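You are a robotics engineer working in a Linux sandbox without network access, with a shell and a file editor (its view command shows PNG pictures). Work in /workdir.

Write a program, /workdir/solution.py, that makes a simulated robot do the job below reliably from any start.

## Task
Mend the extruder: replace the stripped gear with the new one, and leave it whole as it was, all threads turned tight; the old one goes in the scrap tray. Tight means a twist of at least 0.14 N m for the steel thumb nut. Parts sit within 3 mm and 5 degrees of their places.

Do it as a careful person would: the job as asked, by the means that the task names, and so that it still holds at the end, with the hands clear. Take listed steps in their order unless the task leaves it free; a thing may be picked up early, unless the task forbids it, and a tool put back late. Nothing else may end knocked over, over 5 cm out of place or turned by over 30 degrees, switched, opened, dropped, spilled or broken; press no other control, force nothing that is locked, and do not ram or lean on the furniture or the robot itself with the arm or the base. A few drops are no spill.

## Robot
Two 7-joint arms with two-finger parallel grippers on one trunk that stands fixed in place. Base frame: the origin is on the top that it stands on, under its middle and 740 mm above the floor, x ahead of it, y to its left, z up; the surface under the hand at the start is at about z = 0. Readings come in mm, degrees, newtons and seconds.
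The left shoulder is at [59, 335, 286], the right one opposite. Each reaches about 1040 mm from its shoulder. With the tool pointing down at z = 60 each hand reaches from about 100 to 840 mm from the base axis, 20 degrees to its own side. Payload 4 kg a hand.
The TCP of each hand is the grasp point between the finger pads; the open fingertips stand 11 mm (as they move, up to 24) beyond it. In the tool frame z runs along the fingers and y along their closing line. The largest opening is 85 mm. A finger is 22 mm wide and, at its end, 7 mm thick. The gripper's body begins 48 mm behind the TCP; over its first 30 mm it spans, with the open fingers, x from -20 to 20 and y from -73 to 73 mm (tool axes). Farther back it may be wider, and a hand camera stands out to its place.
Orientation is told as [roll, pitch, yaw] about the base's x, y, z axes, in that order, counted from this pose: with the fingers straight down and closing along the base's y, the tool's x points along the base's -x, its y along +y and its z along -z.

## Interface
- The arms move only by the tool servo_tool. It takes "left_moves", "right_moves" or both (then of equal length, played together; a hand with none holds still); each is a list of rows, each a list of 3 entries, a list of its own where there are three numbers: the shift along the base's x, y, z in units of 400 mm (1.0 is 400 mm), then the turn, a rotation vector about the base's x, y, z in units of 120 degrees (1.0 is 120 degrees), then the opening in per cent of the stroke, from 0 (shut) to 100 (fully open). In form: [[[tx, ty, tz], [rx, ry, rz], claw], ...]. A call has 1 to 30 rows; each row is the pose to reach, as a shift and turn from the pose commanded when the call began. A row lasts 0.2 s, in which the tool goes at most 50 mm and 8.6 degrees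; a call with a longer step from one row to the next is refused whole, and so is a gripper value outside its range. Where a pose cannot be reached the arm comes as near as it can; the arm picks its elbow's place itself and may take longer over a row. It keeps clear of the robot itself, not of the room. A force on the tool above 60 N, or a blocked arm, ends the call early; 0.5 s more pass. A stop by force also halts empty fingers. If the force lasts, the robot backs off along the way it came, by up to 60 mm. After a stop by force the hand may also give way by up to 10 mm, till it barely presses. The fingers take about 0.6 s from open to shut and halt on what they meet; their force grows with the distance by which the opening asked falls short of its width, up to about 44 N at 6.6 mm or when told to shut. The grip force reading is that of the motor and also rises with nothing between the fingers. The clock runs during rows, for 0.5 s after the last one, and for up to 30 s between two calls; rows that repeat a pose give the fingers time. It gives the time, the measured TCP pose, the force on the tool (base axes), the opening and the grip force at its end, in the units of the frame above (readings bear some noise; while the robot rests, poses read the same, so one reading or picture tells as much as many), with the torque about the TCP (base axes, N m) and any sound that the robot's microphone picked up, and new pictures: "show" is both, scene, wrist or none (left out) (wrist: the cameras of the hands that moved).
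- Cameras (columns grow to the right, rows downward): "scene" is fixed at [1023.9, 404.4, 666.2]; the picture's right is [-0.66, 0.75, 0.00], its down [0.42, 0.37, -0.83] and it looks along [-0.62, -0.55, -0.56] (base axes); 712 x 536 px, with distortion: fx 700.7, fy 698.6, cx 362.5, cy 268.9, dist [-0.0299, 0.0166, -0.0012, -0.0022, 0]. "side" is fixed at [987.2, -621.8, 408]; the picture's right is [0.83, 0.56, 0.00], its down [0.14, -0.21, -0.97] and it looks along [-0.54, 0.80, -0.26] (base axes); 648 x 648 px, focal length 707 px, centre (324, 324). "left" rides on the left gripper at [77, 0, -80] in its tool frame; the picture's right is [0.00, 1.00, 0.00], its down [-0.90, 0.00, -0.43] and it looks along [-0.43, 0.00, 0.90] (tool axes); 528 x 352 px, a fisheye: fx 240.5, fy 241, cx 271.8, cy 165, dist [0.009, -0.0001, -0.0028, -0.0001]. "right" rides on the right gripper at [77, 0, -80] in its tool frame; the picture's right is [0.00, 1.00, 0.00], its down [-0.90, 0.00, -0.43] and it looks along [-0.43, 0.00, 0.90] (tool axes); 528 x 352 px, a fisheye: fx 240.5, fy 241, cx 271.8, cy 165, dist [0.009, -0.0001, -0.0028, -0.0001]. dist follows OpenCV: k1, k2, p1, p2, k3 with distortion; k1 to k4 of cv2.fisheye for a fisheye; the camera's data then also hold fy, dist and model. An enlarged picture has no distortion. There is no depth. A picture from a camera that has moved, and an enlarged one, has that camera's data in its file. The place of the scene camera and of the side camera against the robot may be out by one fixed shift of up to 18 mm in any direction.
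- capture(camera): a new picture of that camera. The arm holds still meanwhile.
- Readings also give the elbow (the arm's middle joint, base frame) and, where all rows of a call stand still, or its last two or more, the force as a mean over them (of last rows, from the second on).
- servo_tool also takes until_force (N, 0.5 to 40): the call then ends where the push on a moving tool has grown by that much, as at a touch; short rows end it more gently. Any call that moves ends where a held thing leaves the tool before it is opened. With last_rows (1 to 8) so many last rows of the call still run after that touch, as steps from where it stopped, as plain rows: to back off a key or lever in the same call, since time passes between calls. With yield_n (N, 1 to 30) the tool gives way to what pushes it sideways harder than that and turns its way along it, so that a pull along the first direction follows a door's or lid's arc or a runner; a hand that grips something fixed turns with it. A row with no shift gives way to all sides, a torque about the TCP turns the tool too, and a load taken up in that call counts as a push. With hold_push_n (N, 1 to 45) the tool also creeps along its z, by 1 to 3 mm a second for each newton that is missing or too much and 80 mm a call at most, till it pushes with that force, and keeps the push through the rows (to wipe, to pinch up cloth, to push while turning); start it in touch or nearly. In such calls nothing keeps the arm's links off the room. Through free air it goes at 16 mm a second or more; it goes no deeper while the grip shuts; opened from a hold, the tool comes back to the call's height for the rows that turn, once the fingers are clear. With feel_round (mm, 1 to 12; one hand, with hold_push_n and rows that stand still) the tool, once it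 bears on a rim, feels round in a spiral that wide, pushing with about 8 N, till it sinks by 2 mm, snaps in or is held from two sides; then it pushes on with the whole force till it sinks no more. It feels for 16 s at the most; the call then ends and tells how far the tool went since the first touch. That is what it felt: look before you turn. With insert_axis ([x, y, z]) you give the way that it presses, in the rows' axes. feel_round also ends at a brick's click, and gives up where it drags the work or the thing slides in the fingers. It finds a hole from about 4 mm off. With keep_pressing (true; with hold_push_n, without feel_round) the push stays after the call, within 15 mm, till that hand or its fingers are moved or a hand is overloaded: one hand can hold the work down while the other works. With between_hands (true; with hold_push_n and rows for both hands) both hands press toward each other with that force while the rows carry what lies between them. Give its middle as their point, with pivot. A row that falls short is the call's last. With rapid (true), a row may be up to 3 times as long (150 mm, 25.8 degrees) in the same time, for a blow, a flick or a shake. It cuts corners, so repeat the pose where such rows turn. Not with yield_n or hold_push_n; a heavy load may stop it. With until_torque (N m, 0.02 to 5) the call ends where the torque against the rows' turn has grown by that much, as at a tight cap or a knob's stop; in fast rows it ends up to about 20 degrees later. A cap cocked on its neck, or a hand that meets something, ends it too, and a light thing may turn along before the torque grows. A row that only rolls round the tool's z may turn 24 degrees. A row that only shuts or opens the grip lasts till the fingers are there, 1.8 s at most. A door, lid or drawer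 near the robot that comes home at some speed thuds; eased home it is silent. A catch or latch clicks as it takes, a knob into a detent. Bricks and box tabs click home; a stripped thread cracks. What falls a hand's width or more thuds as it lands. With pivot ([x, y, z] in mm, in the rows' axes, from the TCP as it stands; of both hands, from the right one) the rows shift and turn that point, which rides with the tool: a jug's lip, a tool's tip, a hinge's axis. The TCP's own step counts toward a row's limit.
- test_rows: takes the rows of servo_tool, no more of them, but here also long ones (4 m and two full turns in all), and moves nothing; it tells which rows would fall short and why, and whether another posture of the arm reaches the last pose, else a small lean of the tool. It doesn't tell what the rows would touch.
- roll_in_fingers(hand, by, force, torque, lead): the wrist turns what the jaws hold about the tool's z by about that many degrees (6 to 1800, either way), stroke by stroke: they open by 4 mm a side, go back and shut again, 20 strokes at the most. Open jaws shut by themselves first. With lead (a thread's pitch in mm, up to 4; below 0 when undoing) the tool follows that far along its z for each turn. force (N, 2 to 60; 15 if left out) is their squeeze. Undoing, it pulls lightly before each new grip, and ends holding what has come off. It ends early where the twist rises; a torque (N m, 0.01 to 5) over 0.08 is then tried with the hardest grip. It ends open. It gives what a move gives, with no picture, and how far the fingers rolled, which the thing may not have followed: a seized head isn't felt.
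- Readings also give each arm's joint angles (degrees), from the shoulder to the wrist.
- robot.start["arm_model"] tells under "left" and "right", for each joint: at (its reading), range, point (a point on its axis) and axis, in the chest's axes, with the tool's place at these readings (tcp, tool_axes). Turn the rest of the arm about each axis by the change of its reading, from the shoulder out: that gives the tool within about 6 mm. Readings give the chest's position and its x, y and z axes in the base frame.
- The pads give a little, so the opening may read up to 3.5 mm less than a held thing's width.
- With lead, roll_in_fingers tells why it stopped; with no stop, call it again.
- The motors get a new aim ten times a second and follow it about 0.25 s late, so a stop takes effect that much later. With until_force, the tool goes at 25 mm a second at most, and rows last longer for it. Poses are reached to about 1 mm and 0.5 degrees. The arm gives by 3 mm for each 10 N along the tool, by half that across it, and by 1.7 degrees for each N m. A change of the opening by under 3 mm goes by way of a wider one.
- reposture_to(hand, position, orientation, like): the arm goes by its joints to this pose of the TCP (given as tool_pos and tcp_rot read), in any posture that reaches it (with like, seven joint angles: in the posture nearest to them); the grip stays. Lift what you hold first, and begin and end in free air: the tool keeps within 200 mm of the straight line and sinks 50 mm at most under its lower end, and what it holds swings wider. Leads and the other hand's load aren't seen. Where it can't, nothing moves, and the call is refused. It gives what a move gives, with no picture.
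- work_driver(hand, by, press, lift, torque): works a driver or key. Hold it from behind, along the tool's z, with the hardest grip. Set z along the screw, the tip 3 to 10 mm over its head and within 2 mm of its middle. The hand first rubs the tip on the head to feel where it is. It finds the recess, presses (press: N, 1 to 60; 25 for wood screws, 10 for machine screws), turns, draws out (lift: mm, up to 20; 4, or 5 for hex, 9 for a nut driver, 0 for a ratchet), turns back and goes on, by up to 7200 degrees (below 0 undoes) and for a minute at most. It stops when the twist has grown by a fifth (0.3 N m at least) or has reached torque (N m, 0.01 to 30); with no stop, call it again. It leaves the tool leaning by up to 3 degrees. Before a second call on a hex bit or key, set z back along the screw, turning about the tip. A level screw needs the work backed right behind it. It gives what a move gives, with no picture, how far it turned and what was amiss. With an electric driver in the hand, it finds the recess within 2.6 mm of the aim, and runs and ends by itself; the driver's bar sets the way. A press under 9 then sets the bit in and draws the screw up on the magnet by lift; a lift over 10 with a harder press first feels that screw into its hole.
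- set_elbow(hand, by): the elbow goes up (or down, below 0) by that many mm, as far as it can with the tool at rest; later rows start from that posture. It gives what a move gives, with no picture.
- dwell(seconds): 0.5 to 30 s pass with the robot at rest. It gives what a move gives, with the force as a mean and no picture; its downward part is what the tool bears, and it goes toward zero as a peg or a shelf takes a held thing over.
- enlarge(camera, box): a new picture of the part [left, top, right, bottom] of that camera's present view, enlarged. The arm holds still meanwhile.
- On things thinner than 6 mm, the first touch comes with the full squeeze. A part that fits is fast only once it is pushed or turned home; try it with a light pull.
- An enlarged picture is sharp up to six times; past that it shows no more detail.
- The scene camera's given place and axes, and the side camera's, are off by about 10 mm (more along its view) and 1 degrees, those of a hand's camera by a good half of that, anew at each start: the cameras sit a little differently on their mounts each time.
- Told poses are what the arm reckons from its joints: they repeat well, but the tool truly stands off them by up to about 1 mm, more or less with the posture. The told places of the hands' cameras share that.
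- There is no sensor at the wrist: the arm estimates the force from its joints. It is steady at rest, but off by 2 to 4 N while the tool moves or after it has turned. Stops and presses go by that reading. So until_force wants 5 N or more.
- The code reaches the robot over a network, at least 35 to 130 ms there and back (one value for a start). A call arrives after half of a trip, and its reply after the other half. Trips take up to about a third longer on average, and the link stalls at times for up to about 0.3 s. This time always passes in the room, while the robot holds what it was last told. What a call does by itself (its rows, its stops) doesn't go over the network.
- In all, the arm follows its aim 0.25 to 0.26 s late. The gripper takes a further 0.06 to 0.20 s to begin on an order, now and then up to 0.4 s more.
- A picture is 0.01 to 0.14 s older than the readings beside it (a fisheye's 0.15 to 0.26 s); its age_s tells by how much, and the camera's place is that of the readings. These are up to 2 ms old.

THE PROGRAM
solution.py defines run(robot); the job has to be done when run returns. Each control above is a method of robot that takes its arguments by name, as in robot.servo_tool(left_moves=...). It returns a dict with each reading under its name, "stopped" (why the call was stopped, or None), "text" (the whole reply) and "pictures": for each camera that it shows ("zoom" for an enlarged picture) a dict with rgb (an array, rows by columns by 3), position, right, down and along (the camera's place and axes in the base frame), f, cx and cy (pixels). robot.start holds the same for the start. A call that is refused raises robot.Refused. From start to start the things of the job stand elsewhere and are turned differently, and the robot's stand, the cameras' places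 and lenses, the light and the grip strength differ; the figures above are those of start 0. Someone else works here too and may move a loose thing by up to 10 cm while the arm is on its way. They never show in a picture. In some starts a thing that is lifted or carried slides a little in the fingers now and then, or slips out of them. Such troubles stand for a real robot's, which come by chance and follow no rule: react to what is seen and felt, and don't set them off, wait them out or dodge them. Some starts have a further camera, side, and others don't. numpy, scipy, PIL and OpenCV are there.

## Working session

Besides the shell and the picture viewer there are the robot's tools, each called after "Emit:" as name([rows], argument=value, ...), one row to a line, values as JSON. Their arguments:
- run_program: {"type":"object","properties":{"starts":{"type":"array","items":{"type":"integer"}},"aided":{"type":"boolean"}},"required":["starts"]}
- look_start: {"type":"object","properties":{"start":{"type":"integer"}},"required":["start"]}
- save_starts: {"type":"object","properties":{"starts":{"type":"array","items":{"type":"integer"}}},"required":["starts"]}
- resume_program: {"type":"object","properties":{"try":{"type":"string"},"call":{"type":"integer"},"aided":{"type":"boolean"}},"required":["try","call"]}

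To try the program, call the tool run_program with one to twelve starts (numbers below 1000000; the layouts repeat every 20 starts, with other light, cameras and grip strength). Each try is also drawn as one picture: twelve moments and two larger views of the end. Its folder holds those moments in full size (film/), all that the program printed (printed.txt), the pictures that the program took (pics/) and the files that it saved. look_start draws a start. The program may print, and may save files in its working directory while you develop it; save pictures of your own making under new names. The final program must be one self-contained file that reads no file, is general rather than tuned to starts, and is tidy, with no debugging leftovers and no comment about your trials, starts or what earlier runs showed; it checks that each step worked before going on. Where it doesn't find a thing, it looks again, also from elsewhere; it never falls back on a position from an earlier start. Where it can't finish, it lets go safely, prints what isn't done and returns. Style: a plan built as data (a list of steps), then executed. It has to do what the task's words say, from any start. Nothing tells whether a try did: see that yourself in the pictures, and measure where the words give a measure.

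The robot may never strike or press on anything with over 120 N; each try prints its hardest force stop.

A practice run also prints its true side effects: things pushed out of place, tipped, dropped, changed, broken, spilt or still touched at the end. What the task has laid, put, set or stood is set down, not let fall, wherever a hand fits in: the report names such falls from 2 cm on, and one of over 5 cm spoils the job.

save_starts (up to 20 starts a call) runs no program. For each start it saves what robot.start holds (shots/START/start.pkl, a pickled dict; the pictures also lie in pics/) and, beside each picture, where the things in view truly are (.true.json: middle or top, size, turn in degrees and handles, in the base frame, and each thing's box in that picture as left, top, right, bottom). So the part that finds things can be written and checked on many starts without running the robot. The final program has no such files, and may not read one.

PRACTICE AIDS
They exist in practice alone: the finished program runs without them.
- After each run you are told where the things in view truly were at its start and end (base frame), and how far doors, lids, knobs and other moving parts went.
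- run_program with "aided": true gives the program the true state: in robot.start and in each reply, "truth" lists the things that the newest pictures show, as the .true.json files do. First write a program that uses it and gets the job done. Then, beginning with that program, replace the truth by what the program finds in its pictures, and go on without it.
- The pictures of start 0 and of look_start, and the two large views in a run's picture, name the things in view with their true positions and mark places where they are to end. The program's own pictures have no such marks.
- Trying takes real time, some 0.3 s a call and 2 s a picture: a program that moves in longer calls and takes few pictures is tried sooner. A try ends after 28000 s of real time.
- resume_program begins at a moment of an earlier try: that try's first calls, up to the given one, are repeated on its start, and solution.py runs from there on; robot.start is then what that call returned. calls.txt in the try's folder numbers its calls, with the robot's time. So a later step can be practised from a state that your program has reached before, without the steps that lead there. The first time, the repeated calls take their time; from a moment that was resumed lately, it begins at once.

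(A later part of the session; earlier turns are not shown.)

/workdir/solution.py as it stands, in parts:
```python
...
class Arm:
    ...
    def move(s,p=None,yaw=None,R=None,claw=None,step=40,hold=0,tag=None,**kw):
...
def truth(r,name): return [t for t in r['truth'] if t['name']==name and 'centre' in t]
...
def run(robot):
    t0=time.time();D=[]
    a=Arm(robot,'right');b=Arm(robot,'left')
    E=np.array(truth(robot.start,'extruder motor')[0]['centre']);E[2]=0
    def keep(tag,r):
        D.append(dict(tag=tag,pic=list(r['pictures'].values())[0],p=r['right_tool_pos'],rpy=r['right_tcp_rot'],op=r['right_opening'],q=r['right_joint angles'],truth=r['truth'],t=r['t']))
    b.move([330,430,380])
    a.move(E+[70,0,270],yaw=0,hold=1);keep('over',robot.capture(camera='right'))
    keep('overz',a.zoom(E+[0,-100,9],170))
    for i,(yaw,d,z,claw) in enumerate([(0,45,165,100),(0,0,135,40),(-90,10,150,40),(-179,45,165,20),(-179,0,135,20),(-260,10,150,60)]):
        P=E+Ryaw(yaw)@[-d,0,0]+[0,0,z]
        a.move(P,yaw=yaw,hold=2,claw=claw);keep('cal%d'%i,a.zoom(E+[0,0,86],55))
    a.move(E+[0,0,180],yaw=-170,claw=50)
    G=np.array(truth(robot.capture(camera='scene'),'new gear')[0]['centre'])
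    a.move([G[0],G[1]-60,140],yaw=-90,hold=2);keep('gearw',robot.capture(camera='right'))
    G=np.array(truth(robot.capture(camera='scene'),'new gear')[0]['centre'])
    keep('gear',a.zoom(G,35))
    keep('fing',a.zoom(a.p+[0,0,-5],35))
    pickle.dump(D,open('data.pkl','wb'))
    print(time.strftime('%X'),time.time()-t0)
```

Emit:
run_program(starts=[3,4,5,11,15,17], aided=true)

```text
start 3: the program crashed; ended at 7 s after 3 calls; force stops 0; side effects: none; picture: runs/005_start3/film.png
truly, at the start (base frame, mm): new gear middle [697.0, -70.0, 14.0], turned 88.0 degrees; gear housing middle [540.0, 49.0, 66.0], turned 90.0 degrees; housing cover middle [540.0, 50.0, 81.0], turned 90.0 degrees; steel thumb nut middle [554.0, 11.0, 92.0], turned 90.0 degrees; steel thumb nut middle [526.0, 89.0, 92.0], turned 90.0 degrees; scrap tray top [515.0, 185.0, 13.0], turned 104.0 degrees; yellow patch plug middle [438.0, -328.0, 14.0], turned 90.0 degrees; extruder leaflet middle [262.0, 21.0, 133.0], turned 88.0 degrees; yellow patch lead middle [305.0, -328.0, 12.0]; scrap tray middle [515.0, 185.0, 20.0], turned 104.0 degrees; extruder motor middle [540.0, 50.0, 53.0], turned 90.0 degrees; extruder project board middle [540.0, 50.0, 25.0], turned 90.0 degrees; patch lead board middle [305.0, -428.0, 5.0], turned 90.0 degrees; yellow patch plug middle [172.0, -328.0, 14.0], turned 90.0 degrees
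truly, at the end (base frame, mm): new gear middle [697.0, -70.0, 14.0], turned 88.0 degrees; gear housing middle [540.0, 49.0, 66.0], turned 90.0 degrees; housing cover middle [540.0, 50.0, 81.0], turned 90.0 degrees; steel thumb nut middle [554.0, 11.0, 92.0], turned 90.0 degrees; steel thumb nut middle [526.0, 89.0, 92.0], turned 90.0 degrees; scrap tray top [515.0, 185.0, 13.0], turned 104.0 degrees; extruder motor middle [540.0, 50.0, 53.0], turned 90.0 degrees; extruder project board middle [540.0, 50.0, 25.0], turned 90.0 degrees; scrap tray middle [515.0, 185.0, 20.0], turned 104.0 degrees; blue t-shirt middle [323.0, 523.0, 34.0], its own corners (two of the hem, then the upper outer ends) [[323.0, 592.0, 2.0], [323.0, 536.0, 1.0], [229.0, 496.0, 1.0], [405.0, 583.0, 5.0]], the middle of its top edge [318.0, 432.0, 2.0], 21% lying open; extruder leaflet middle [262.0, 21.0, 133.0], turned 88.0 degrees
Traceback (most recent call last):
  File "solution.py", line 52, in run
    a.move(E+[70,0,270],yaw=0,hold=1);keep('over',robot.capture(camera='right'))
                                      ~~~~^^^^^^^^^^^^^^^^^^^^^^^^^^^^^^^^^^^^^^
  File "solution.py", line 50, in keep
    D.append(dict(tag=tag,pic=list(r['pictures'].values())[0],p=r['right_tool_pos'],rpy=r['right_tcp_rot'],op=r['right_opening'],q=r['right_joint angles'],truth=r['truth'],t=r['t']))
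                                                                ~^^^^^^^^^^^^^^^^^^
KeyError: 'right_tool_pos'

start 4: the program crashed; ended at 5 s after 3 calls; force stops 0; side effects: none; picture: runs/005_start4/film.png
truly, at the start (base frame, mm): new gear middle [607.0, -147.0, 18.0], turned 99.0 degrees; gear housing middle [540.0, -1.0, 66.0], turned 90.0 degrees; housing cover middle [540.0, 0.0, 81.0], turned 90.0 degrees; steel thumb nut middle [554.0, -39.0, 92.0], turned 90.0 degrees; steel thumb nut middle [526.0, 39.0, 92.0], turned 90.0 degrees; scrap tray top [524.0, 126.0, 13.0], turned -157.0 degrees; scrap tray middle [524.0, 126.0, 20.0], turned -157.0 degrees; extruder leaflet middle [264.0, -6.0, 133.0], turned 88.0 degrees; extruder motor middle [540.0, 0.0, 53.0], turned 90.0 degrees; extruder project board middle [540.0, 0.0, 25.0], turned 90.0 degrees; yellow patch plug middle [438.0, -378.0, 14.0], turned 90.0 degrees; blue t-shirt middle [323.0, 473.0, 34.0], its own corners (two of the hem, then the upper outer ends) [[324.0, 542.0, 2.0], [323.0, 486.0, 1.0], [230.0, 445.0, 1.0], [405.0, 532.0, 5.0]], the middle of its top edge [318.0, 382.0, 2.0], 21% lying open; yellow patch lead middle [305.0, -378.0, 12.0]
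truly, at the end (base frame, mm): new gear middle [607.0, -147.0, 18.0], turned 99.0 degrees; gear housing middle [540.0, -1.0, 66.0], turned 90.0 degrees; housing cover middle [540.0, 0.0, 81.0], turned 90.0 degrees; steel thumb nut middle [554.0, -39.0, 92.0], turned 90.0 degrees; steel thumb nut middle [526.0, 39.0, 92.0], turned 90.0 degrees; scrap tray top [524.0, 126.0, 13.0], turned -157.0 degrees; extruder motor middle [540.0, 0.0, 53.0], turned 90.0 degrees; extruder project board middle [540.0, 0.0, 25.0], turned 90.0 degrees; scrap tray middle [524.0, 126.0, 20.0], turned -157.0 degrees; blue t-shirt middle [323.0, 473.0, 34.0], its own corners (two of the hem, then the upper outer ends) [[324.0, 542.0, 2.0], [323.0, 486.0, 1.0], [230.0, 445.0, 1.0], [405.0, 532.0, 5.0]], the middle of its top edge [318.0, 382.0, 2.0], 21% lying open; extruder leaflet middle [264.0, -6.0, 133.0], turned 88.0 degrees
Traceback (most recent call last):
  File "solution.py", line 52, in run
    a.move(E+[70,0,270],yaw=0,hold=1);keep('over',robot.capture(camera='right'))
                                      ~~~~^^^^^^^^^^^^^^^^^^^^^^^^^^^^^^^^^^^^^^
  File "solution.py", line 50, in keep
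    D.append(dict(tag=tag,pic=list(r['pictures'].values())[0],p=r['right_tool_pos'],rpy=r['right_tcp_rot'],op=r['right_opening'],q=r['right_joint angles'],truth=r['truth'],t=r['t']))
                                                                ~^^^^^^^^^^^^^^^^^^
KeyError: 'right_tool_pos'

start 5: the program crashed; ended at 6 s after 3 calls; force stops 0; side effects: none; picture: runs/005_start5/film.png
truly, at the start (base frame, mm): new gear middle [471.0, 6.0, 18.0], turned -167.0 degrees; gear housing middle [540.0, -1.0, 66.0], turned 90.0 degrees; housing cover middle [540.0, 0.0, 81.0], turned 90.0 degrees; steel thumb nut middle [554.0, -39.0, 92.0], turned 90.0 degrees; steel thumb nut middle [526.0, 39.0, 92.0], turned 90.0 degrees; scrap tray top [658.0, -44.0, 13.0], turned -61.0 degrees; extruder motor middle [540.0, 0.0, 53.0], turned 90.0 degrees; extruder leaflet middle [256.0, 20.0, 133.0], turned 84.0 degrees; extruder project board middle [540.0, 0.0, 25.0], turned 90.0 degrees; yellow patch plug middle [438.0, -378.0, 14.0], turned 90.0 degrees; yellow patch lead middle [305.0, -378.0, 12.0]; scrap tray middle [658.0, -44.0, 20.0], turned -61.0 degrees; blue t-shirt middle [323.0, 473.0, 34.0], its own corners (two of the hem, then the upper outer ends) [[324.0, 542.0, 2.0], [323.0, 486.0, 1.0], [230.0, 445.0, 1.0], [405.0, 532.0, 5.0]], the middle of its top edge [318.0, 382.0, 2.0], 21% lying open; yellow patch plug middle [172.0, -378.0, 14.0], turned 90.0 degrees; patch lead board middle [305.0, -478.0, 5.0], turned 90.0 degrees
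truly, at the end (base frame, mm): new gear middle [471.0, 6.0, 18.0], turned -167.0 degrees; gear housing middle [540.0, -1.0, 66.0], turned 90.0 degrees; housing cover middle [540.0, 0.0, 81.0], turned 90.0 degrees; steel thumb nut middle [554.0, -39.0, 92.0], turned 90.0 degrees; steel thumb nut middle [526.0, 39.0, 92.0], turned 90.0 degrees; scrap tray top [658.0, -44.0, 13.0], turned -61.0 degrees; extruder motor middle [540.0, 0.0, 53.0], turned 90.0 degrees; scrap tray middle [658.0, -44.0, 20.0], turned -61.0 degrees; extruder project board middle [540.0, 0.0, 25.0], turned 90.0 degrees; blue t-shirt middle [323.0, 473.0, 34.0], its own corners (two of the hem, then the upper outer ends) [[324.0, 542.0, 2.0], [323.0, 486.0, 1.0], [230.0, 445.0, 1.0], [405.0, 532.0, 5.0]], the middle of its top edge [318.0, 382.0, 2.0], 21% lying open; extruder leaflet middle [256.0, 20.0, 133.0], turned 84.0 degrees
Traceback (most recent call last):
  File "solution.py", line 52, in run
    a.move(E+[70,0,270],yaw=0,hold=1);keep('over',robot.capture(camera='right'))
                                      ~~~~^^^^^^^^^^^^^^^^^^^^^^^^^^^^^^^^^^^^^^
  File "solution.py", line 50, in keep
    D.append(dict(tag=tag,pic=list(r['pictures'].values())[0],p=r['right_tool_pos'],rpy=r['right_tcp_rot'],op=r['right_opening'],q=r['right_joint angles'],truth=r['truth'],t=r['t']))
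                                                                ~^^^^^^^^^^^^^^^^^^
KeyError: 'right_tool_pos'

start 11: the program crashed; ended at 6 s after 3 calls; force stops 0; side effects: none; picture: runs/005_start11/film.png
truly, at the start (base frame, mm): new gear middle [558.0, -87.0, 18.0], turned 1.0 degrees; gear housing middle [540.0, -1.0, 66.0], turned 90.0 degrees; housing cover middle [540.0, 0.0, 81.0], turned 90.0 degrees; steel thumb nut middle [554.0, -39.0, 92.0], turned 90.0 degrees; steel thumb nut middle [526.0, 39.0, 92.0], turned 90.0 degrees; scrap tray top [513.0, 134.0, 13.0], turned 35.0 degrees; scrap tray middle [513.0, 134.0, 20.0], turned 35.0 degrees; extruder leaflet middle [243.0, 20.0, 133.0], turned 98.0 degrees; extruder motor middle [540.0, 0.0, 53.0], turned 90.0 degrees; extruder project board middle [540.0, 0.0, 25.0], turned 90.0 degrees; yellow patch plug middle [438.0, -378.0, 14.0], turned 90.0 degrees; yellow patch lead middle [305.0, -378.0, 12.0]
truly, at the end (base frame, mm): new gear middle [558.0, -87.0, 18.0], turned 1.0 degrees; gear housing middle [540.0, -1.0, 66.0], turned 90.0 degrees; housing cover middle [540.0, 0.0, 81.0], turned 90.0 degrees; steel thumb nut middle [554.0, -39.0, 92.0], turned 90.0 degrees; steel thumb nut middle [526.0, 39.0, 92.0], turned 90.0 degrees; scrap tray top [513.0, 134.0, 13.0], turned 35.0 degrees; extruder motor middle [540.0, 0.0, 53.0], turned 90.0 degrees; extruder project board middle [540.0, 0.0, 25.0], turned 90.0 degrees; scrap tray middle [513.0, 134.0, 20.0], turned 35.0 degrees; blue t-shirt middle [323.0, 473.0, 34.0], its own corners (two of the hem, then the upper outer ends) [[324.0, 542.0, 2.0], [323.0, 486.0, 1.0], [230.0, 445.0, 1.0], [405.0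, 532.0, 5.0]], the middle of its top edge [318.0, 382.0, 2.0], 21% lying open; extruder leaflet middle [243.0, 20.0, 133.0], turned 98.0 degrees
Traceback (most recent call last):
  File "solution.py", line 52, in run
    a.move(E+[70,0,270],yaw=0,hold=1);keep('over',robot.capture(camera='right'))
                                      ~~~~^^^^^^^^^^^^^^^^^^^^^^^^^^^^^^^^^^^^^^
  File "solution.py", line 50, in keep
    D.append(dict(tag=tag,pic=list(r['pictures'].values())[0],p=r['right_tool_pos'],rpy=r['right_tcp_rot'],op=r['right_opening'],q=r['right_joint angles'],truth=r['truth'],t=r['t']))
                                                                ~^^^^^^^^^^^^^^^^^^
KeyError: 'right_tool_pos'

start 15: the program crashed; ended at 8 s after 3 calls; force stops 0; side effects: none; picture: runs/005_start15/film.png
truly, at the start (base frame, mm): new gear middle [690.0, -142.0, 18.0], turned 147.0 degrees; gear housing middle [590.0, 49.0, 66.0], turned 90.0 degrees; housing cover middle [590.0, 50.0, 81.0], turned 90.0 degrees; steel thumb nut middle [604.0, 11.0, 92.0], turned 90.0 degrees; steel thumb nut middle [576.0, 89.0, 92.0], turned 90.0 degrees; scrap tray top [596.0, 187.0, 13.0], turned -124.0 degrees; extruder leaflet middle [306.0, 9.0, 133.0], turned 96.0 degrees; yellow patch plug middle [488.0, -328.0, 14.0], turned 90.0 degrees; yellow patch lead middle [355.0, -328.0, 12.0]; scrap tray middle [596.0, 187.0, 20.0], turned -124.0 degrees; extruder motor middle [590.0, 50.0, 53.0], turned 90.0 degrees; yellow patch plug middle [222.0, -328.0, 14.0], turned 90.0 degrees; extruder project board middle [590.0, 50.0, 25.0], turned 90.0 degrees; patch lead board middle [355.0, -428.0, 5.0], turned 90.0 degrees; blue t-shirt middle [373.0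, 523.0, 34.0], its own corners (two of the hem, then the upper outer ends) [[373.0, 592.0, 2.0], [373.0, 536.0, 1.0], [279.0, 496.0, 1.0], [455.0, 583.0, 5.0]], the middle of its top edge [368.0, 432.0, 2.0], 21% lying open
truly, at the end (base frame, mm): new gear middle [690.0, -142.0, 18.0], turned 147.0 degrees; gear housing middle [590.0, 49.0, 66.0], turned 90.0 degrees; housing cover middle [590.0, 50.0, 81.0], turned 90.0 degrees; steel thumb nut middle [604.0, 11.0, 92.0], turned 90.0 degrees; steel thumb nut middle [576.0, 89.0, 92.0], turned 90.0 degrees; scrap tray top [596.0, 187.0, 13.0], turned -124.0 degrees; extruder motor middle [590.0, 50.0, 53.0], turned 90.0 degrees; extruder project board middle [590.0, 50.0, 25.0], turned 90.0 degrees; scrap tray middle [596.0, 187.0, 20.0], turned -124.0 degrees; blue t-shirt middle [373.0, 523.0, 34.0], its own corners (two of the hem, then the upper outer ends) [[373.0, 592.0, 2.0], [373.0, 536.0, 1.0], [279.0, 496.0, 1.0], [455.0, 583.0, 5.0]], the middle of its top edge [368.0, 432.0, 2.0], 21% lying open; extruder leaflet middle [306.0, 9.0, 133.0], turned 96.0 degrees
Traceback (most recent call last):
  File "solution.py", line 52, in run
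    a.move(E+[70,0,270],yaw=0,hold=1);keep('over',robot.capture(camera='right'))
                                      ~~~~^^^^^^^^^^^^^^^^^^^^^^^^^^^^^^^^^^^^^^
  File "solution.py", line 50, in keep
    D.append(dict(tag=tag,pic=list(r['pictures'].values())[0],p=r['right_tool_pos'],rpy=r['right_tcp_rot'],op=r['right_opening'],q=r['right_joint angles'],truth=r['truth'],t=r['t']))
                                                                ~^^^^^^^^^^^^^^^^^^
KeyError: 'right_tool_pos'

start 17: the program crashed; ended at 6 s after 3 calls; force stops 0; side effects: none; picture: runs/005_start17/film.png
truly, at the start (base frame, mm): new gear middle [643.0, -241.0, 14.0], turned -144.0 degrees; gear housing middle [490.0, -51.0, 66.0], turned 90.0 degrees; housing cover middle [490.0, -50.0, 81.0], turned 90.0 degrees; steel thumb nut middle [504.0, -89.0, 92.0], turned 90.0 degrees; steel thumb nut middle [476.0, -11.0, 92.0], turned 90.0 degrees; scrap tray top [415.0, 115.0, 13.0], turned 90.0 degrees; scrap tray middle [415.0, 115.0, 20.0], turned 90.0 degrees; extruder motor middle [490.0, -50.0, 53.0], turned 90.0 degrees; extruder project board middle [490.0, -50.0, 25.0], turned 90.0 degrees; yellow patch plug middle [388.0, -428.0, 14.0], turned 90.0 degrees; extruder leaflet middle [209.0, -51.0, 133.0], turned 97.0 degrees; blue t-shirt middle [273.0, 423.0, 34.0], its own corners (two of the hem, then the upper outer ends) [[274.0, 492.0, 2.0], [273.0, 436.0, 1.0], [180.0, 395.0, 1.0], [355.0, 482.0, 5.0]], the middle of its top edge [268.0, 332.0, 2.0], 21% lying open; yellow patch lead middle [255.0, -428.0, 12.0]
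truly, at the end (base frame, mm): new gear middle [643.0, -241.0, 14.0], turned -144.0 degrees; gear housing middle [490.0, -51.0, 66.0], turned 90.0 degrees; housing cover middle [490.0, -50.0, 81.0], turned 90.0 degrees; steel thumb nut middle [504.0, -89.0, 92.0], turned 90.0 degrees; steel thumb nut middle [476.0, -11.0, 92.0], turned 90.0 degrees; scrap tray top [415.0, 115.0, 13.0], turned 90.0 degrees; extruder motor middle [490.0, -50.0, 53.0], turned 90.0 degrees; extruder project board middle [490.0, -50.0, 25.0], turned 90.0 degrees; scrap tray middle [415.0, 115.0, 20.0], turned 90.0 degrees; blue t-shirt middle [273.0, 423.0, 34.0], its own corners (two of the hem, then the upper outer ends) [[274.0, 492.0, 2.0], [273.0, 436.0, 1.0], [180.0, 395.0, 1.0], [355.0, 482.0, 5.0]], the middle of its top edge [268.0, 332.0, 2.0], 21% lying open; extruder leaflet middle [209.0, -51.0, 133.0], turned 97.0 degrees
Traceback (most recent call last):
  File "solution.py", line 52, in run
    a.move(E+[70,0,270],yaw=0,hold=1);keep('over',robot.capture(camera='right'))
                                      ~~~~^^^^^^^^^^^^^^^^^^^^^^^^^^^^^^^^^^^^^^
  File "solution.py", line 50, in keep
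    D.append(dict(tag=tag,pic=list(r['pictures'].values())[0],p=r['right_tool_pos'],rpy=r['right_tcp_rot'],op=r['right_opening'],q=r['right_joint angles'],truth=r['truth'],t=r['t']))
                                                                ~^^^^^^^^^^^^^^^^^^
KeyError: 'right_tool_pos'
```

```bash
ls /workdir/runs /workdir/runs/*start17
```

```text
/workdir/runs:
002_start7
003_start0
004_start0
005_start11
005_start15
005_start17
005_start3
005_start4
005_start5

/workdir/runs/005_start17:
calls.txt
film
film.png
pics
printed.txt
solution.py
```

```bash
cd /workdir; python3 - <<'E'
s=open('solution.py').read()
s=s.replace("p=r['right_tool_pos'],rpy=r['right_tcp_rot'],op=r['right_opening'],q=r['right_joint angles'],truth=r['truth'],t=r['t']))","p=a.p,rpy=a.rpy,op=a.opening,q=a.last['right_joint angles'],truth=r.get('truth')));pickle.dump(D,open('data.pkl','wb'))")
s=s.replace("    G=np.array(truth(robot.capture(camera='scene'),'new gear')[0]['centre'])\n    a.move([G","    G=np.array([t for d in D for t in truth(d,'new gear')][-1]['centre'])\n    a.move([G")
s=s.replace("    G=np.array(truth(robot.capture(camera='scene'),'new gear')[0]['centre'])\n","    G=np.array([t for d in D for t in truth(d,'new gear')][-1]['centre'])\n")
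open('solution.py','w').write(s)
E
tail -22 solution.py
```

```text
import time,pickle
np.set_printoptions(suppress=True)
def run(robot):
    t0=time.time();D=[]
    a=Arm(robot,'right');b=Arm(robot,'left')
    E=np.array(truth(robot.start,'extruder motor')[0]['centre']);E[2]=0
    def keep(tag,r):
        D.append(dict(tag=tag,pic=list(r['pictures'].values())[0],p=a.p,rpy=a.rpy,op=a.opening,q=a.last['right_joint angles'],truth=r.get('truth')));pickle.dump(D,open('data.pkl','wb'))
    b.move([330,430,380])
    a.move(E+[70,0,270],yaw=0,hold=1);keep('over',robot.capture(camera='right'))
    keep('overz',a.zoom(E+[0,-100,9],170))
    for i,(yaw,d,z,claw) in enumerate([(0,45,165,100),(0,0,135,40),(-90,10,150,40),(-179,45,165,20),(-179,0,135,20),(-260,10,150,60)]):
        P=E+Ryaw(yaw)@[-d,0,0]+[0,0,z]
        a.move(P,yaw=yaw,hold=2,claw=claw);keep('cal%d'%i,a.zoom(E+[0,0,86],55))
    a.move(E+[0,0,180],yaw=-170,claw=50)
    G=np.array([t for d in D for t in truth(d,'new gear')][-1]['centre'])
    a.move([G[0],G[1]-60,140],yaw=-90,hold=2);keep('gearw',robot.capture(camera='right'))
    G=np.array([t for d in D for t in truth(d,'new gear')][-1]['centre'])
    keep('gear',a.zoom(G,35))
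    keep('fing',a.zoom(a.p+[0,0,-5],35))
    pickle.dump(D,open('data.pkl','wb'))
    print(time.strftime('%X'),time.time()-t0)
```

Emit:
run_program(starts=[3,4,5,11,15,17], aided=true)

```text
start 3: the program ran to its end; ended at 27 s after 21 calls; force stops 0; side effects: none; picture: runs/006_start3/film.png
truly, at the start (base frame, mm): new gear middle [697.0, -70.0, 14.0], turned 88.0 degrees; gear housing middle [540.0, 49.0, 66.0], turned 90.0 degrees; housing cover middle [540.0, 50.0, 81.0], turned 90.0 degrees; steel thumb nut middle [554.0, 11.0, 92.0], turned 90.0 degrees; steel thumb nut middle [526.0, 89.0, 92.0], turned 90.0 degrees; scrap tray top [515.0, 185.0, 13.0], turned 104.0 degrees; yellow patch plug middle [438.0, -328.0, 14.0], turned 90.0 degrees; extruder leaflet middle [262.0, 21.0, 133.0], turned 88.0 degrees; yellow patch lead middle [305.0, -328.0, 12.0]; scrap tray middle [515.0, 185.0, 20.0], turned 104.0 degrees; extruder motor middle [540.0, 50.0, 53.0], turned 90.0 degrees; extruder project board middle [540.0, 50.0, 25.0], turned 90.0 degrees; patch lead board middle [305.0, -428.0, 5.0], turned 90.0 degrees; yellow patch plug middle [172.0, -328.0, 14.0], turned 90.0 degrees
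truly, at the end (base frame, mm): new gear middle [697.0, -70.0, 14.0], turned 88.0 degrees; gear housing middle [540.0, 49.0, 66.0], turned 90.0 degrees; housing cover middle [540.0, 50.0, 81.0], turned 90.0 degrees; steel thumb nut middle [554.0, 11.0, 92.0], turned 90.0 degrees; steel thumb nut middle [526.0, 89.0, 92.0], turned 90.0 degrees; scrap tray top [515.0, 185.0, 13.0], turned 104.0 degrees; extruder motor middle [540.0, 50.0, 53.0], turned 90.0 degrees; extruder project board middle [540.0, 50.0, 25.0], turned 90.0 degrees; yellow patch plug middle [438.0, -328.0, 14.0], turned 90.0 degrees; blue t-shirt middle [323.0, 523.0, 34.0], its own corners (two of the hem, then the upper outer ends) [[323.0, 592.0, 2.0], [323.0, 536.0, 1.0], [229.0, 496.0, 1.0], [405.0, 583.0, 5.0]], the middle of its top edge [318.0, 432.0, 2.0], 21% lying open; scrap tray middle [515.0, 185.0, 20.0], turned 104.0 degrees
03:47:53 39.79613137245178

start 4: the program ran to its end; ended at 26 s after 21 calls; force stops 0; side effects: none; picture: runs/006_start4/film.png
truly, at the start (base frame, mm): new gear middle [607.0, -147.0, 18.0], turned 99.0 degrees; gear housing middle [540.0, -1.0, 66.0], turned 90.0 degrees; housing cover middle [540.0, 0.0, 81.0], turned 90.0 degrees; steel thumb nut middle [554.0, -39.0, 92.0], turned 90.0 degrees; steel thumb nut middle [526.0, 39.0, 92.0], turned 90.0 degrees; scrap tray top [524.0, 126.0, 13.0], turned -157.0 degrees; scrap tray middle [524.0, 126.0, 20.0], turned -157.0 degrees; extruder leaflet middle [264.0, -6.0, 133.0], turned 88.0 degrees; extruder motor middle [540.0, 0.0, 53.0], turned 90.0 degrees; extruder project board middle [540.0, 0.0, 25.0], turned 90.0 degrees; yellow patch plug middle [438.0,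 -378.0, 14.0], turned 90.0 degrees; blue t-shirt middle [323.0, 473.0, 34.0], its own corners (two of the hem, then the upper outer ends) [[324.0, 542.0, 2.0], [323.0, 486.0, 1.0], [230.0, 445.0, 1.0], [405.0, 532.0, 5.0]], the middle of its top edge [318.0, 382.0, 2.0], 21% lying open; yellow patch lead middle [305.0, -378.0, 12.0]
truly, at the end (base frame, mm): new gear middle [607.0, -147.0, 18.0], turned 99.0 degrees; gear housing middle [540.0, -1.0, 66.0], turned 90.0 degrees; housing cover middle [540.0, 0.0, 81.0], turned 90.0 degrees; steel thumb nut middle [554.0, -39.0, 92.0], turned 90.0 degrees; steel thumb nut middle [526.0, 39.0, 92.0], turned 90.0 degrees; scrap tray top [524.0, 126.0, 13.0], turned -157.0 degrees; extruder motor middle [540.0, 0.0, 53.0], turned 90.0 degrees; extruder project board middle [540.0, 0.0, 25.0], turned 90.0 degrees; yellow patch plug middle [438.0, -378.0, 14.0], turned 90.0 degrees; blue t-shirt middle [323.0, 473.0, 34.0], its own corners (two of the hem, then the upper outer ends) [[324.0, 542.0, 2.0], [323.0, 486.0, 1.0], [230.0, 445.0, 1.0], [405.0, 532.0, 5.0]], the middle of its top edge [318.0, 382.0, 2.0], 21% lying open; scrap tray middle [524.0, 126.0, 20.0], turned -157.0 degrees; yellow patch lead middle [305.0, -378.0, 12.0]; extruder leaflet middle [264.0, -6.0, 133.0], turned 88.0 degrees; patch lead board middle [305.0, -478.0, 5.0], turned 90.0 degrees
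03:47:15 39.41153931617737

start 5: the program ran to its end; ended at 26 s after 21 calls; force stops 0; side effects: none; picture: runs/006_start5/film.png
truly, at the start (base frame, mm): new gear middle [471.0, 6.0, 18.0], turned -167.0 degrees; gear housing middle [540.0, -1.0, 66.0], turned 90.0 degrees; housing cover middle [540.0, 0.0, 81.0], turned 90.0 degrees; steel thumb nut middle [554.0, -39.0, 92.0], turned 90.0 degrees; steel thumb nut middle [526.0, 39.0, 92.0], turned 90.0 degrees; scrap tray top [658.0, -44.0, 13.0], turned -61.0 degrees; extruder motor middle [540.0, 0.0, 53.0], turned 90.0 degrees; extruder leaflet middle [256.0, 20.0, 133.0], turned 84.0 degrees; extruder project board middle [540.0, 0.0, 25.0], turned 90.0 degrees; yellow patch plug middle [438.0, -378.0, 14.0], turned 90.0 degrees; yellow patch lead middle [305.0, -378.0, 12.0]; scrap tray middle [658.0, -44.0, 20.0], turned -61.0 degrees; blue t-shirt middle [323.0, 473.0, 34.0], its own corners (two of the hem, then the upper outer ends) [[324.0, 542.0, 2.0], [323.0, 486.0, 1.0], [230.0, 445.0, 1.0], [405.0, 532.0, 5.0]], the middle of its top edge [318.0, 382.0, 2.0], 21% lying open; yellow patch plug middle [172.0, -378.0, 14.0], turned 90.0 degrees; patch lead board middle [305.0, -478.0, 5.0], turned 90.0 degrees
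truly, at the end (base frame, mm): new gear middle [471.0, 6.0, 18.0], turned -167.0 degrees; gear housing middle [540.0, -1.0, 66.0], turned 90.0 degrees; housing cover middle [540.0, 0.0, 81.0], turned 90.0 degrees; steel thumb nut middle [554.0, -39.0, 92.0], turned 90.0 degrees; steel thumb nut middle [526.0, 39.0, 92.0], turned 90.0 degrees; scrap tray top [658.0, -44.0, 13.0], turned -61.0 degrees; extruder motor middle [540.0, 0.0, 53.0], turned 90.0 degrees; extruder project board middle [540.0, 0.0, 25.0], turned 90.0 degrees; scrap tray middle [658.0, -44.0, 20.0], turned -61.0 degrees; extruder leaflet middle [256.0, 20.0, 133.0], turned 84.0 degrees; blue t-shirt middle [323.0, 473.0, 34.0], its own corners (two of the hem, then the upper outer ends) [[324.0, 542.0, 2.0], [323.0, 486.0, 1.0], [230.0, 445.0, 1.0], [405.0, 532.0, 5.0]], the middle of its top edge [318.0, 382.0, 2.0], 21% lying open; yellow patch plug middle [438.0, -378.0, 14.0], turned 90.0 degrees; yellow patch lead middle [305.0, -378.0, 12.0]
03:47:18 40.92320704460144

start 11: the program ran to its end; ended at 26 s after 21 calls; force stops 0; side effects: none; picture: runs/006_start11/film.png
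truly, at the start (base frame, mm): new gear middle [558.0, -87.0, 18.0], turned 1.0 degrees; gear housing middle [540.0, -1.0, 66.0], turned 90.0 degrees; housing cover middle [540.0, 0.0, 81.0], turned 90.0 degrees; steel thumb nut middle [554.0, -39.0, 92.0], turned 90.0 degrees; steel thumb nut middle [526.0, 39.0, 92.0], turned 90.0 degrees; scrap tray top [513.0, 134.0, 13.0], turned 35.0 degrees; scrap tray middle [513.0, 134.0, 20.0], turned 35.0 degrees; extruder leaflet middle [243.0, 20.0, 133.0], turned 98.0 degrees; extruder motor middle [540.0, 0.0, 53.0], turned 90.0 degrees; extruder project board middle [540.0, 0.0, 25.0], turned 90.0 degrees; yellow patch plug middle [438.0, -378.0, 14.0], turned 90.0 degrees; yellow patch lead middle [305.0, -378.0, 12.0]
truly, at the end (base frame, mm): new gear middle [558.0, -87.0, 18.0], turned 1.0 degrees; gear housing middle [540.0, -1.0, 66.0], turned 90.0 degrees; housing cover middle [540.0, 0.0, 81.0], turned 90.0 degrees; steel thumb nut middle [554.0, -39.0, 92.0], turned 90.0 degrees; steel thumb nut middle [526.0, 39.0, 92.0], turned 90.0 degrees; scrap tray top [513.0, 134.0, 13.0], turned 35.0 degrees; extruder motor middle [540.0, 0.0, 53.0], turned 90.0 degrees; extruder project board middle [540.0, 0.0, 25.0], turned 90.0 degrees; yellow patch plug middle [438.0, -378.0, 14.0], turned 90.0 degrees; scrap tray middle [513.0, 134.0, 20.0], turned 35.0 degrees; blue t-shirt middle [323.0, 473.0, 34.0], its own corners (two of the hem, then the upper outer ends) [[324.0, 542.0, 2.0], [323.0, 486.0, 1.0], [230.0, 445.0, 1.0], [405.0, 532.0, 5.0]], the middle of its top edge [318.0, 382.0, 2.0], 21% lying open; extruder leaflet middle [243.0, 20.0, 133.0], turned 98.0 degrees; yellow patch lead middle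 [305.0, -378.0, 12.0]; patch lead board middle [305.0, -478.0, 5.0], turned 90.0 degrees
03:47:52 38.45414662361145

start 15: the program ran to its end; ended at 29 s after 21 calls; force stops 0; side effects: none; picture: runs/006_start15/film.png
truly, at the start (base frame, mm): new gear middle [690.0, -142.0, 18.0], turned 147.0 degrees; gear housing middle [590.0, 49.0, 66.0], turned 90.0 degrees; housing cover middle [590.0, 50.0, 81.0], turned 90.0 degrees; steel thumb nut middle [604.0, 11.0, 92.0], turned 90.0 degrees; steel thumb nut middle [576.0, 89.0, 92.0], turned 90.0 degrees; scrap tray top [596.0, 187.0, 13.0], turned -124.0 degrees; extruder leaflet middle [306.0, 9.0, 133.0], turned 96.0 degrees; yellow patch plug middle [488.0, -328.0, 14.0], turned 90.0 degrees; yellow patch lead middle [355.0, -328.0, 12.0]; scrap tray middle [596.0, 187.0, 20.0], turned -124.0 degrees; extruder motor middle [590.0, 50.0, 53.0], turned 90.0 degrees; yellow patch plug middle [222.0, -328.0, 14.0], turned 90.0 degrees; extruder project board middle [590.0, 50.0, 25.0], turned 90.0 degrees; patch lead board middle [355.0, -428.0, 5.0], turned 90.0 degrees; blue t-shirt middle [373.0, 523.0, 34.0], its own corners (two of the hem, then the upper outer ends) [[373.0, 592.0, 2.0], [373.0, 536.0, 1.0], [279.0, 496.0, 1.0], [455.0, 583.0, 5.0]], the middle of its top edge [368.0, 432.0, 2.0], 21% lying open
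truly, at the end (base frame, mm): new gear middle [690.0, -142.0, 18.0], turned 147.0 degrees; gear housing middle [590.0, 49.0, 66.0], turned 90.0 degrees; housing cover middle [590.0, 50.0, 81.0], turned 90.0 degrees; steel thumb nut middle [604.0, 11.0, 92.0], turned 90.0 degrees; steel thumb nut middle [576.0, 89.0, 92.0], turned 90.0 degrees; scrap tray top [596.0, 187.0, 13.0], turned -124.0 degrees; yellow patch plug middle [488.0, -328.0, 14.0], turned 90.0 degrees; extruder motor middle [590.0, 50.0, 53.0], turned 90.0 degrees; extruder project board middle [590.0, 50.0, 25.0], turned 90.0 degrees; yellow patch lead middle [355.0, -328.0, 12.0]; blue t-shirt middle [373.0, 523.0, 34.0], its own corners (two of the hem, then the upper outer ends) [[373.0, 592.0, 2.0], [373.0, 536.0, 1.0], [279.0, 496.0, 1.0], [455.0, 583.0, 5.0]], the middle of its top edge [368.0, 432.0, 2.0], 21% lying open; patch lead board middle [355.0, -428.0, 5.0], turned 90.0 degrees; extruder leaflet middle [306.0, 9.0, 133.0], turned 96.0 degrees; scrap tray middle [596.0, 187.0, 20.0], turned -124.0 degrees
03:47:18 42.316312074661255

start 17: the program ran to its end; ended at 27 s after 21 calls; force stops 0; side effects: none; picture: runs/006_start17/film.png
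truly, at the start (base frame, mm): new gear middle [643.0, -241.0, 14.0], turned -144.0 degrees; gear housing middle [490.0, -51.0, 66.0], turned 90.0 degrees; housing cover middle [490.0, -50.0, 81.0], turned 90.0 degrees; steel thumb nut middle [504.0, -89.0, 92.0], turned 90.0 degrees; steel thumb nut middle [476.0, -11.0, 92.0], turned 90.0 degrees; scrap tray top [415.0, 115.0, 13.0], turned 90.0 degrees; scrap tray middle [415.0, 115.0, 20.0], turned 90.0 degrees; extruder motor middle [490.0, -50.0, 53.0], turned 90.0 degrees; extruder project board middle [490.0, -50.0, 25.0], turned 90.0 degrees; yellow patch plug middle [388.0, -428.0, 14.0], turned 90.0 degrees; extruder leaflet middle [209.0, -51.0, 133.0], turned 97.0 degrees; blue t-shirt middle [273.0, 423.0, 34.0], its own corners (two of the hem, then the upper outer ends) [[274.0, 492.0, 2.0], [273.0, 436.0, 1.0], [180.0, 395.0, 1.0], [355.0, 482.0, 5.0]], the middle of its top edge [268.0, 332.0, 2.0], 21% lying open; yellow patch lead middle [255.0, -428.0, 12.0]
truly, at the end (base frame, mm): new gear middle [643.0, -241.0, 14.0], turned -144.0 degrees; gear housing middle [490.0, -51.0, 66.0], turned 90.0 degrees; housing cover middle [490.0, -50.0, 81.0], turned 90.0 degrees; steel thumb nut middle [504.0, -89.0, 92.0], turned 90.0 degrees; steel thumb nut middle [476.0, -11.0, 92.0], turned 90.0 degrees; scrap tray top [415.0, 115.0, 13.0], turned 90.0 degrees; extruder motor middle [490.0, -50.0, 53.0], turned 90.0 degrees; yellow patch plug middle [388.0, -428.0, 14.0], turned 90.0 degrees; extruder project board middle [490.0, -50.0, 25.0], turned 90.0 degrees; blue t-shirt middle [273.0, 423.0, 34.0], its own corners (two of the hem, then the upper outer ends) [[274.0, 492.0, 2.0], [273.0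, 436.0, 1.0], [180.0, 395.0, 1.0], [355.0, 482.0, 5.0]], the middle of its top edge [268.0, 332.0, 2.0], 21% lying open; yellow patch lead middle [255.0, -428.0, 12.0]
03:47:18 41.3071870803833
```

```bash
ls /workdir/runs/006*start17
```

```text
calls.txt
data.pkl
film
film.png
pics
printed.txt
solution.py
```

```bash
cd /workdir; cat > viz.py <<'E'
import numpy as np, cv2
def tile(ims,out,cols=4,w=400,labels=None):
    ims=[cv2.resize(i if i.ndim==3 else np.dstack([i]*3),(w,int(i.shape[0]*w/i.shape[1])),interpolation=cv2.INTER_AREA) for i in ims]
    H=max(i.shape[0] for i in ims); rows=(len(ims)+cols-1)//cols
    M=np.zeros((rows*H,cols*w,3),np.uint8)
    for k,i in enumerate(ims):
        i=np.ascontiguousarray(i)
        if labels: cv2.putText(i,str(labels[k]),(3,13),0,0.45,(0,0,0),3);cv2.putText(i,str(labels[k]),(3,13),0,0.45,(255,255,0),1)
        M[k//cols*H:k//cols*H+i.shape[0],k%cols*w:(k%cols+1)*w]=i
    cv2.imwrite(out,M[...,::-1])
E
python3 -c "
import pickle,viz
ims=[]
for s in (3,4,11,15):
    D={d['tag']:d for d in pickle.load(open(f'runs/006_start{s}/data.pkl','rb'))}
    ims+=[D[k]['pic']['rgb'] for k in ('overz','cal0','cal5','gear','fing')]
viz.tile(ims,'/tmp/m.png',5,380)
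"
```

```text
(no output)
```

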